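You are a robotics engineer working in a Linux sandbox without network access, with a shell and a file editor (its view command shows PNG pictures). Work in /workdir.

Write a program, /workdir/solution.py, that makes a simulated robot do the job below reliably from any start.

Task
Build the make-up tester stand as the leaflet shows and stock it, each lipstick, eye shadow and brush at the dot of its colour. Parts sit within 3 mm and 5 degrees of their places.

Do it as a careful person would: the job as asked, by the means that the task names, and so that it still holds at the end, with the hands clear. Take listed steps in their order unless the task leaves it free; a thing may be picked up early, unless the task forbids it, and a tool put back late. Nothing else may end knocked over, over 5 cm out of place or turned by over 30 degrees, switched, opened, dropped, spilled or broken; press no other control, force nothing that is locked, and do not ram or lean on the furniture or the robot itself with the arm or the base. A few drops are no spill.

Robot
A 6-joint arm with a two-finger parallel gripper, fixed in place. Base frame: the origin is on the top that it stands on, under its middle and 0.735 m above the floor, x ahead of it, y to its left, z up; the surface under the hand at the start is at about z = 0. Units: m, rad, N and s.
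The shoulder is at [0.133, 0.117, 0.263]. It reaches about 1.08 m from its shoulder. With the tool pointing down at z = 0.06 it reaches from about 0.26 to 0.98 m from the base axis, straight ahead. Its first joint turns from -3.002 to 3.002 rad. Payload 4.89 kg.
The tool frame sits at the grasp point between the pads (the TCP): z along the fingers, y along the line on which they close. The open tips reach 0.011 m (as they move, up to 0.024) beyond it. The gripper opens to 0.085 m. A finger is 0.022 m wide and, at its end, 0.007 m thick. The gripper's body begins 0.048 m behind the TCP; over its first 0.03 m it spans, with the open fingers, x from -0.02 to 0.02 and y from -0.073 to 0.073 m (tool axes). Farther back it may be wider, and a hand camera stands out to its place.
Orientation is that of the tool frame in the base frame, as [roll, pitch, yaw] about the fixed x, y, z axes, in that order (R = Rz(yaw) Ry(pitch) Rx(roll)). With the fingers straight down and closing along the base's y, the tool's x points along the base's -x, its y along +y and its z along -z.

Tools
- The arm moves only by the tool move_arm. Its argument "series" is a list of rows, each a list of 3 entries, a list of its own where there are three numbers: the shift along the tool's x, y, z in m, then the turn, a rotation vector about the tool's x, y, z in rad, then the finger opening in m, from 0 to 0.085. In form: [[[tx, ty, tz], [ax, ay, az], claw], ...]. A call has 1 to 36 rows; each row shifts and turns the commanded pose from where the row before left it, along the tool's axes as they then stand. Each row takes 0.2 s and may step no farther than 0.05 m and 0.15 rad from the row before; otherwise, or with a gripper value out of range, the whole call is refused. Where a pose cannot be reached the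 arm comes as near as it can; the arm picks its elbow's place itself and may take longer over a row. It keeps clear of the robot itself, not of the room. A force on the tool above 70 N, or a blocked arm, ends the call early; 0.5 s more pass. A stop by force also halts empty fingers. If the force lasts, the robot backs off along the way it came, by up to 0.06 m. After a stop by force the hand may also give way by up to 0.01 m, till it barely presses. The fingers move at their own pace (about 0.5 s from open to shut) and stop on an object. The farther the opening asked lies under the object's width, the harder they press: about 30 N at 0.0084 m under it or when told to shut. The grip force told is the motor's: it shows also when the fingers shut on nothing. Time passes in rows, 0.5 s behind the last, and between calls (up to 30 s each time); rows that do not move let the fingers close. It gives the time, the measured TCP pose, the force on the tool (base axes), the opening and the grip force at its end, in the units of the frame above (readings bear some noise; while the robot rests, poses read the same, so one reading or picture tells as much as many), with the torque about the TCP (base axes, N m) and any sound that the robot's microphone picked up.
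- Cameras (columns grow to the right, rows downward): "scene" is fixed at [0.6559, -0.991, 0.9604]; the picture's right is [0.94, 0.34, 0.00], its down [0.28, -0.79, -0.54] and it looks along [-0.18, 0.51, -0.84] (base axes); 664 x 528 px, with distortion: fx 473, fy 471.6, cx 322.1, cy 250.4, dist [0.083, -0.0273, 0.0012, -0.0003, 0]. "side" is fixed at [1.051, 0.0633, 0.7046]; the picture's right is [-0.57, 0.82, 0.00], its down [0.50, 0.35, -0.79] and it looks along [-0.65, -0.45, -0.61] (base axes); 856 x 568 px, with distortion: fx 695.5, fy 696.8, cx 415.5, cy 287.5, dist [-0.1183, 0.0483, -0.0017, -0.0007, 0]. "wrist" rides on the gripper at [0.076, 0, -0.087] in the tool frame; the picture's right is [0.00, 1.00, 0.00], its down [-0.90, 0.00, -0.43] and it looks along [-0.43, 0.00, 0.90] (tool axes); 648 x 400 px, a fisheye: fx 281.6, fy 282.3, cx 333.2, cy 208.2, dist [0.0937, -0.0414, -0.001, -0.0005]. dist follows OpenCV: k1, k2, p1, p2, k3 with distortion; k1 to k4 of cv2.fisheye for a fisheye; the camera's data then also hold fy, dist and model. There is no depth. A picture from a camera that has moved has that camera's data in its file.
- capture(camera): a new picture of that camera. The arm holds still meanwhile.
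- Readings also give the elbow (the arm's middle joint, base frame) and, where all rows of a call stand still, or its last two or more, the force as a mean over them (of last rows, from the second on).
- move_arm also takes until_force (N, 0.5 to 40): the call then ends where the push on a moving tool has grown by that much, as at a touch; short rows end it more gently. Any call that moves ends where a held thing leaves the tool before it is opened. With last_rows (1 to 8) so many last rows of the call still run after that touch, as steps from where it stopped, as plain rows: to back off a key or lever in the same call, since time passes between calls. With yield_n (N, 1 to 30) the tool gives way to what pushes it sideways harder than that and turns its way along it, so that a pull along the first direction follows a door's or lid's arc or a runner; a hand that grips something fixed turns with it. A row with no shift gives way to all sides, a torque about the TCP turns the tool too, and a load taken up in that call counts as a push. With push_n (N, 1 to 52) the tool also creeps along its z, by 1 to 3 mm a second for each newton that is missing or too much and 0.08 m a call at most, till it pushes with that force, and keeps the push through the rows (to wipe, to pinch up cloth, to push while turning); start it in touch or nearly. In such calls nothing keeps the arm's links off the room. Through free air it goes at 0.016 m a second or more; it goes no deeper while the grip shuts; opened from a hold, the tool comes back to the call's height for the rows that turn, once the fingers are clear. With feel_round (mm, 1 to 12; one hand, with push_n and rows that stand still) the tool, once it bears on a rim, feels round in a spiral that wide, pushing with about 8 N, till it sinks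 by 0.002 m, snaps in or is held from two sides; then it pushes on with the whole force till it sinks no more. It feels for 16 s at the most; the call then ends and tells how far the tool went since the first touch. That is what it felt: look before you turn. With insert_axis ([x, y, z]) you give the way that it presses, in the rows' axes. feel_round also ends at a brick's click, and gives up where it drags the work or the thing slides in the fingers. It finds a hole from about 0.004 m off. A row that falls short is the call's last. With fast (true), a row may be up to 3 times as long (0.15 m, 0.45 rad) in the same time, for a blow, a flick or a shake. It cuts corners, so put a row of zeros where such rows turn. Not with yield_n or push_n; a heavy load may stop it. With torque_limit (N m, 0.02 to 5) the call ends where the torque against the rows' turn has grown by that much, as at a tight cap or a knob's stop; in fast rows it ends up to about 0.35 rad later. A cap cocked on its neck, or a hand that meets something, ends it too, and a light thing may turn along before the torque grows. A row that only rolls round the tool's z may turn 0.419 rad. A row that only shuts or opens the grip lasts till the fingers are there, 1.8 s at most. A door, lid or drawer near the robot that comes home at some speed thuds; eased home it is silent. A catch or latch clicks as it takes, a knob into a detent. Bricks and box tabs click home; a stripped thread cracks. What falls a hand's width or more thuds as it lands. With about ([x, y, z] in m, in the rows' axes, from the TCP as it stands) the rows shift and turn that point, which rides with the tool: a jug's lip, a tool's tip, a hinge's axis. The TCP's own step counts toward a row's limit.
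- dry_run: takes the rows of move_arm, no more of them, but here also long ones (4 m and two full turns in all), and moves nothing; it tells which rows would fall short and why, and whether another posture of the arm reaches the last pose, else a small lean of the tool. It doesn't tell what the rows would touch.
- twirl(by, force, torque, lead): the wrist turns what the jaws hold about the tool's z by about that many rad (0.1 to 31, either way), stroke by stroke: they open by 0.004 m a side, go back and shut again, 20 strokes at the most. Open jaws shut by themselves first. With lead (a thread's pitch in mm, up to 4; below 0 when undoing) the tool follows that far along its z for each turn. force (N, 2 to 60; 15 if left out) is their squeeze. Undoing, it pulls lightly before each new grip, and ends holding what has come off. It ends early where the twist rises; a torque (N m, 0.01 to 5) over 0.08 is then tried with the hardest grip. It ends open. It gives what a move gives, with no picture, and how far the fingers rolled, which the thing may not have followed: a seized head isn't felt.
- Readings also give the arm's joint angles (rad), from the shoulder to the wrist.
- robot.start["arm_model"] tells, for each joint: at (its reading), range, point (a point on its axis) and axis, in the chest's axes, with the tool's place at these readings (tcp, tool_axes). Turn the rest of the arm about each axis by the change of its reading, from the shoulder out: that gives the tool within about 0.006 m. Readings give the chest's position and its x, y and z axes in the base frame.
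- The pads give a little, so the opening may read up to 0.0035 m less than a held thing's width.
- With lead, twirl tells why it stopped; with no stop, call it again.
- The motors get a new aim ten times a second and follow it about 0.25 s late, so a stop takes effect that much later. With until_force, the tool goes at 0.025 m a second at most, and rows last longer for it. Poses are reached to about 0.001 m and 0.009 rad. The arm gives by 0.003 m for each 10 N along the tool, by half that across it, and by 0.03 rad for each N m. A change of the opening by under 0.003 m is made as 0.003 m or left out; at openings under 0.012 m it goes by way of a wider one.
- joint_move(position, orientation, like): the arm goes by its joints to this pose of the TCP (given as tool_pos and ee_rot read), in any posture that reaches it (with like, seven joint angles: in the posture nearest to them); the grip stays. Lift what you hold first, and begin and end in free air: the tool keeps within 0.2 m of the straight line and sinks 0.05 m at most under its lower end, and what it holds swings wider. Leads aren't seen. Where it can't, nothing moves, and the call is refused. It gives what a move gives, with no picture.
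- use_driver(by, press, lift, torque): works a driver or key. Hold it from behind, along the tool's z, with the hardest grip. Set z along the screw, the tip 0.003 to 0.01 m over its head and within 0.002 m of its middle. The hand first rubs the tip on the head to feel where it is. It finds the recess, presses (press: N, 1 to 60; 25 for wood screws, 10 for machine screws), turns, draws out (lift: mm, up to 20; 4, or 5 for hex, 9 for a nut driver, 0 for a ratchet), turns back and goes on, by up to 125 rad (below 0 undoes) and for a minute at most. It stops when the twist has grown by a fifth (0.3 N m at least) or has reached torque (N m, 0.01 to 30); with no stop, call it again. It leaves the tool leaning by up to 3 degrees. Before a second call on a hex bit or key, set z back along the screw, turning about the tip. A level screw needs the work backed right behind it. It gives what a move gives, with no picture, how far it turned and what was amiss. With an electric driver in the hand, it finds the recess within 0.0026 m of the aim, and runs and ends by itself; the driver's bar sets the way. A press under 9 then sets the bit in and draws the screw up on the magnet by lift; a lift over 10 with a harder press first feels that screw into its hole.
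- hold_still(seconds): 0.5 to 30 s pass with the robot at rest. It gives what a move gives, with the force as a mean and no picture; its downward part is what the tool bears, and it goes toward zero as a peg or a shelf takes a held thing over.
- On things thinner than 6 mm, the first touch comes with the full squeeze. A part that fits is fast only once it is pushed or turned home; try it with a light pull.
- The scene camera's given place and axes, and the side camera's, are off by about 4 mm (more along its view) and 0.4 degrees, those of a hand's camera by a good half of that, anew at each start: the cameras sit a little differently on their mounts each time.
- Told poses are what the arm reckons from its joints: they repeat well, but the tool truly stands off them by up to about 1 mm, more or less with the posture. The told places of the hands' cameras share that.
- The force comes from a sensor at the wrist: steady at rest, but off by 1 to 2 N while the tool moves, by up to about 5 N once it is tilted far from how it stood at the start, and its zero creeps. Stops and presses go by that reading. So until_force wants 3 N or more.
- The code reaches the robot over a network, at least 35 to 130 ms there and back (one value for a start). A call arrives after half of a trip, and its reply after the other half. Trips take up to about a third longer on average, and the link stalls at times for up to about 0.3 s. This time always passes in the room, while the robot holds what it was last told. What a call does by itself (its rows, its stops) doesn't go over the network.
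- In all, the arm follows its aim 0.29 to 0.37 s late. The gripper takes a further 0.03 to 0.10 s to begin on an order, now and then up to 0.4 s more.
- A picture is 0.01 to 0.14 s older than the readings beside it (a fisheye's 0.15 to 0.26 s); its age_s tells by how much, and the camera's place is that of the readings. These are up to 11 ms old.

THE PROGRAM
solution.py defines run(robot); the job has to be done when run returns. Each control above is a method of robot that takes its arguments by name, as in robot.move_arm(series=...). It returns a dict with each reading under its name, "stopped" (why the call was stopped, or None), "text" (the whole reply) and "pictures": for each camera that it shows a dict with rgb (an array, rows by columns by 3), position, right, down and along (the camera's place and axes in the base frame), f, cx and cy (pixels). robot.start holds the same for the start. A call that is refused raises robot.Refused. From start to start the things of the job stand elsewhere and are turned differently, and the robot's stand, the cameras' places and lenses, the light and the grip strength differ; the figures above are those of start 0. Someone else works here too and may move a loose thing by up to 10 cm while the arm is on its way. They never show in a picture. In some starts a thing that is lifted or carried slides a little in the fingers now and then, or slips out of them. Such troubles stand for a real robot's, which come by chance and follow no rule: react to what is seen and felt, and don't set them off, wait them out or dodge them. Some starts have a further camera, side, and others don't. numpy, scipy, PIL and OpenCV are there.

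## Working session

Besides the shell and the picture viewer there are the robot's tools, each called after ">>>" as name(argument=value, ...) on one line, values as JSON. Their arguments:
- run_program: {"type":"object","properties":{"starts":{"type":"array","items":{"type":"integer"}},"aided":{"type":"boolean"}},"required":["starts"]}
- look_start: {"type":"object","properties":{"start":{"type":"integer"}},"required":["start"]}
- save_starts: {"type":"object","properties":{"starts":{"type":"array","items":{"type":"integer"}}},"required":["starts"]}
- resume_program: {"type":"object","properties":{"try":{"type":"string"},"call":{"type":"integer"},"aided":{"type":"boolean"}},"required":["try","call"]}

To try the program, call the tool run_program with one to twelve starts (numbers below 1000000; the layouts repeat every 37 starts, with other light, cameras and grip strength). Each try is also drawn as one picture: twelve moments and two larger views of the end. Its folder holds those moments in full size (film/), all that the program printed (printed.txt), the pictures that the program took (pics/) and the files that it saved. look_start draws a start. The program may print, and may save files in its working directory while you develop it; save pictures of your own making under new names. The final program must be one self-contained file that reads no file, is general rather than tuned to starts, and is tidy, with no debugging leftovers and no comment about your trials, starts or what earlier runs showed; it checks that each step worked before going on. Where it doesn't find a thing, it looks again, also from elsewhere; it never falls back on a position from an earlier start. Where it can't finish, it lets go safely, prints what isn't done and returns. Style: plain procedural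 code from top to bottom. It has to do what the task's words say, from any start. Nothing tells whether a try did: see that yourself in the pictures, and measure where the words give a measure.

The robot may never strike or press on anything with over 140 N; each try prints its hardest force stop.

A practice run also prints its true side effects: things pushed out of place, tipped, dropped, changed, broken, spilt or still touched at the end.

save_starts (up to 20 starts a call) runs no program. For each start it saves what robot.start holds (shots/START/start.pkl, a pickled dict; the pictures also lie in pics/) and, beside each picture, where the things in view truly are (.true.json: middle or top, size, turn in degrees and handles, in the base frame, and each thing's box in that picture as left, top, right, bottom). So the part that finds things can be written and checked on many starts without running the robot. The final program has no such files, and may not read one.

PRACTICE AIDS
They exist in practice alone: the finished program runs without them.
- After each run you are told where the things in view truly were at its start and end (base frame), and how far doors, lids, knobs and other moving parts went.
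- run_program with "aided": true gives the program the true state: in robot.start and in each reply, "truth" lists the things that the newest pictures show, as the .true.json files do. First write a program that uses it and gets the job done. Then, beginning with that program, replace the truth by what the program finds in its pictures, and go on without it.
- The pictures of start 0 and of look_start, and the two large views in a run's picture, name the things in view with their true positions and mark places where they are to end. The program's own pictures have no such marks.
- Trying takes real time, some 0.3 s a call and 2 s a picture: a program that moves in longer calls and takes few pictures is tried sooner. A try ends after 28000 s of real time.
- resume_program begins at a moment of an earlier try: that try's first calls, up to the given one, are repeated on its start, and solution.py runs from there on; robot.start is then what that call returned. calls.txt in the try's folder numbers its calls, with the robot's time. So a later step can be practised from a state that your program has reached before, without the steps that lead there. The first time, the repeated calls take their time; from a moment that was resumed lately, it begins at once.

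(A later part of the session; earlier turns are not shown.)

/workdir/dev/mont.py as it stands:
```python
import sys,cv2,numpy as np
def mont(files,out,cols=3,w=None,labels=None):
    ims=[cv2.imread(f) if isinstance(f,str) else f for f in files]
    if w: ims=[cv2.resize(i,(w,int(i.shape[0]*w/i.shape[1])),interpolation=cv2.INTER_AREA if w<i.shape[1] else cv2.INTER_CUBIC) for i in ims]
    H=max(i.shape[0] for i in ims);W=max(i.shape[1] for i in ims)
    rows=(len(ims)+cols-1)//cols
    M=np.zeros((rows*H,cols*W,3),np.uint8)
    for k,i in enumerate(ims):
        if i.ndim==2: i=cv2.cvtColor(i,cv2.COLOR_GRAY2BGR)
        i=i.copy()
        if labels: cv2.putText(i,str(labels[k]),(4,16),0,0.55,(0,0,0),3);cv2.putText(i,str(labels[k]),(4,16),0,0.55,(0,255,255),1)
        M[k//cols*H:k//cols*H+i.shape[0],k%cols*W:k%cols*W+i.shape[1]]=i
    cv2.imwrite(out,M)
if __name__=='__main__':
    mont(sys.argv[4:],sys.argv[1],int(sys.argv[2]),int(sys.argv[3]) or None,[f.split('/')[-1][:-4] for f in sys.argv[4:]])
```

>>> run_program(starts=[199,200])

```text
start 199: the program ran to its end; ended at 933 s after 453 calls; force stops 0; side effects: none; picture: runs/070_start199/film.png
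truly, at the start (base frame, m): tester stand base middle [0.377, -0.45, 0.012], turned -33.0 degrees; lipstick riser middle [0.471, -0.78, 0.018], turned -96.0 degrees; beige lipstick middle [0.34, -0.14, 0.04], turned 90.0 degrees; pink lipstick middle [0.283, -0.122, 0.04], turned 16.0 degrees; orange lipstick middle [0.34, -0.07, 0.04], turned 90.0 degrees; red lipstick middle [0.254, -0.237, 0.04], turned 143.0 degrees; purple lipstick middle [0.319, -0.21, 0.04], turned -57.0 degrees; brown lipstick middle [0.262, -0.082, 0.04], turned -48.0 degrees; blue eye shadow middle [0.463, -0.1, 0.013], turned 90.0 degrees; teal eye shadow middle [0.385, -0.258, 0.013], turned 91.0 degrees; green eye shadow middle [0.405, -0.06, 0.013], turned 90.0 degrees; yellow eye shadow middle [0.454, -0.237, 0.013], turned -5.0 degrees; grey eye shadow middle [0.388, -0.178, 0.013], turned -58.0 degrees; bronzer brush middle [0.345, -0.754, 0.071], turned 85.0 degrees; blush brush middle [0.35, -0.704, 0.067], turned 85.0 degrees; eye brush middle [0.341, -0.803, 0.062], turned 85.0 degrees
truly, at the end (base frame, m): tester stand base middle [0.377, -0.45, 0.012], turned -33.0 degrees; lipstick riser middle [0.363, -0.432, 0.031], turned 147.0 degrees; beige lipstick middle [0.294, -0.388, 0.066], turned 25.0 degrees; pink lipstick middle [0.321, -0.406, 0.066], turned 28.0 degrees; orange lipstick middle [0.349, -0.423, 0.066], turned 87.0 degrees; red lipstick middle [0.377, -0.441, 0.066], turned 140.0 degrees; purple lipstick middle [0.404, -0.458, 0.066], turned -90.0 degrees; brown lipstick middle [0.432, -0.476, 0.066], turned -36.0 degrees; blue eye shadow middle [0.261, -0.442, 0.026], turned -119.0 degrees; teal eye shadow middle [0.303, -0.469, 0.026], turned 13.0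 degrees; green eye shadow middle [0.346, -0.497, 0.026], turned 45.0 degrees; yellow eye shadow middle [0.389, -0.525, 0.026], turned -83.0 degrees; grey eye shadow middle [0.432, -0.553, 0.026], turned -91.0 degrees; bronzer brush middle [0.503, -0.457, 0.072], turned 82.0 degrees; blush brush middle [0.483, -0.488, 0.068], turned -8.0 degrees; eye brush middle [0.464, -0.518, 0.063], turned -86.0 degrees
The blue eye shadow slipped out of the fingers.
The stand is built and stocked.

start 200: the program ran to its end; ended at 1043 s after 513 calls; force stops 0; side effects: none; picture: runs/070_start200/film.png
truly, at the start (base frame, m): tester stand base middle [0.441, -0.396, 0.012], turned 81.0 degrees; lipstick riser middle [0.169, -0.422, 0.018], turned 0.0 degrees; beige lipstick middle [0.775, -0.357, 0.04], turned 165.0 degrees; pink lipstick middle [0.699, -0.225, 0.036], turned 139.0 degrees; orange lipstick middle [0.798, -0.31, 0.04], turned -72.0 degrees; red lipstick middle [0.66, -0.261, 0.04], turned 51.0 degrees; purple lipstick middle [0.671, -0.339, 0.04], turned -145.0 degrees; brown lipstick middle [0.884, -0.227, 0.036], turned 39.0 degrees; blue eye shadow middle [0.8, -0.463, 0.013], turned 0.0 degrees; teal eye shadow middle [0.639, -0.394, 0.013], turned 25.0 degrees; green eye shadow middle [0.856, -0.426, 0.013], turned 143.0 degrees; yellow eye shadow middle [0.738, -0.462, 0.013], turned 12.0 degrees; grey eye shadow middle [0.76, -0.405, 0.013], turned 0.0 degrees; bronzer brush middle [0.225, -0.318, 0.071], turned -1.0 degrees; blush brush middle [0.275, -0.319, 0.067], turned -1.0 degrees; eye brush middle [0.175, -0.318, 0.062], turned -1.0 degrees
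truly, at the end (base frame, m): tester stand base middle [0.441, -0.396, 0.012], turned 81.0 degrees; lipstick riser middle [0.431, -0.417, 0.031], turned 81.0 degrees; beige lipstick middle [0.419, -0.499, 0.066], turned 67.0 degrees; pink lipstick middle [0.423, -0.466, 0.066], turned 41.0 degrees; orange lipstick middle [0.428, -0.434, 0.066], turned -5.0 degrees; red lipstick middle [0.433, -0.401, 0.066], turned 102.0 degrees; purple lipstick middle [0.438, -0.367, 0.066], turned -93.0 degrees; brown lipstick middle [0.443, -0.336, 0.066], turned 120.0 degrees; blue eye shadow middle [0.481, -0.505, 0.026], turned -53.0 degrees; teal eye shadow middle [0.489, -0.455, 0.026], turned -28.0 degrees; green eye shadow middle [0.497, -0.404, 0.026], turned 46.0 degrees; yellow eye shadow middle [0.505, -0.353, 0.026], turned 49.0 degrees; grey eye shadow middle [0.512, -0.303, 0.026], turned 67.0 degrees; bronzer brush middle [0.396, -0.278, 0.072], turned 111.0 degrees; blush brush middle [0.433, -0.283, 0.068], turned 141.0 degrees; eye brush middle [0.468, -0.288, 0.063], turned 21.0 degrees
The header slipped out of the fingers.
The header slipped out of the fingers.
The stand is built and stocked.
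```

```bash
cd /workdir; cmp solution.py /tmp/solution_067.py && echo same; python3 - <<'E'
import numpy as np
seats=[(-22,8)]+[(-22-82.5+33*i,8) for i in range(6)]+[(-102+51*i,-56) for i in range(5)]+[(110,62),(110,26),(110,-10)]
names='riser beige pink orange red purple brown blue teal green yellow grey bronzer blush eye'.split()
D={199:((377,-450,-33),[(363,-432),(294,-388),(321,-406),(349,-423),(377,-441),(404,-458),(432,-476),(261,-442),(303,-469),(346,-497),(389,-525),(432,-553),(503,-457),(483,-488),(464,-518)]),
200:((441,-396,81),[(431,-417),(419,-499),(423,-466),(428,-434),(433,-401),(438,-367),(443,-336),(481,-505),(489,-455),(497,-404),(505,-353),(512,-303),(396,-278),(433,-283),(468,-288)])}
for s,((x,y,a),P) in D.items():
    a=np.radians(a);R=np.array([[np.cos(a),-np.sin(a)],[np.sin(a),np.cos(a)]])
    e=np.linalg.norm((np.array(P)-(x,y))@R-seats,axis=1)
    print(s,dict(zip(names,e.round(1).tolist())),'max',e.max().round(1))
E
python3 dev/ends.py 070 a 199 200
```

```text
same
199 {'riser': 0.7, 'beige': 1.6, 'pink': 1.7, 'orange': 0.7, 'red': 0.7, 'purple': 0.5, 'brown': 0.3, 'blue': 0.6, 'teal': 0.8, 'green': 0.5, 'yellow': 0.4, 'grey': 0.5, 'bronzer': 0.9, 'blush': 0.4, 'eye': 0.4} max 1.7
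200 {'riser': 1.4, 'beige': 2.5, 'pink': 1.3, 'orange': 1.5, 'red': 1.1, 'purple': 0.8, 'brown': 1.1, 'blue': 0.8, 'teal': 0.7, 'green': 1.0, 'yellow': 1.6, 'grey': 1.1, 'bronzer': 1.0, 'blush': 0.6, 'eye': 0.9} max 2.5
```

View /workdir/runs/070_start200/film.png

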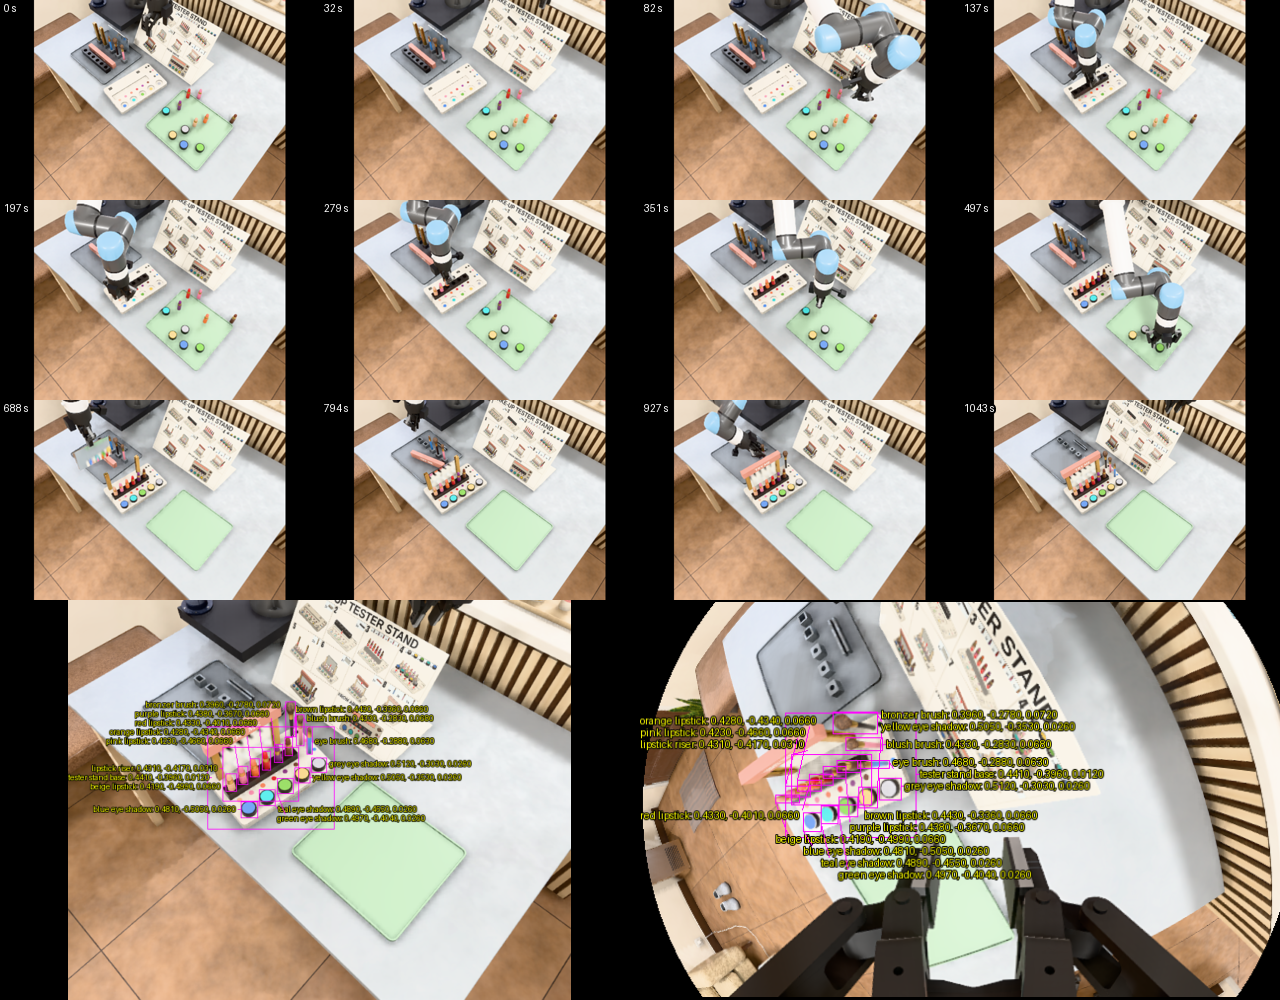

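View /workdir/v/a.png

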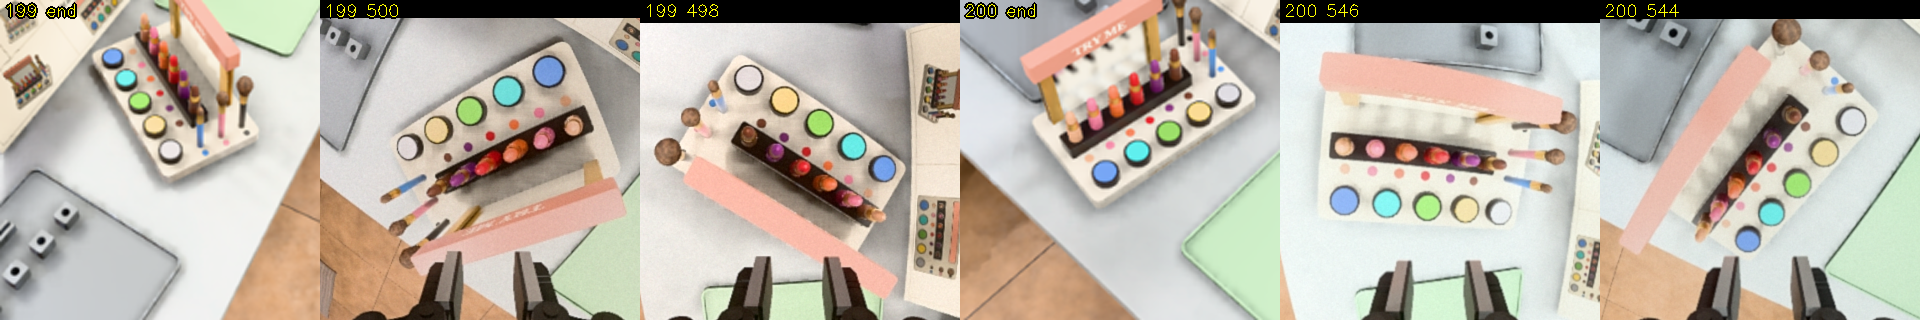

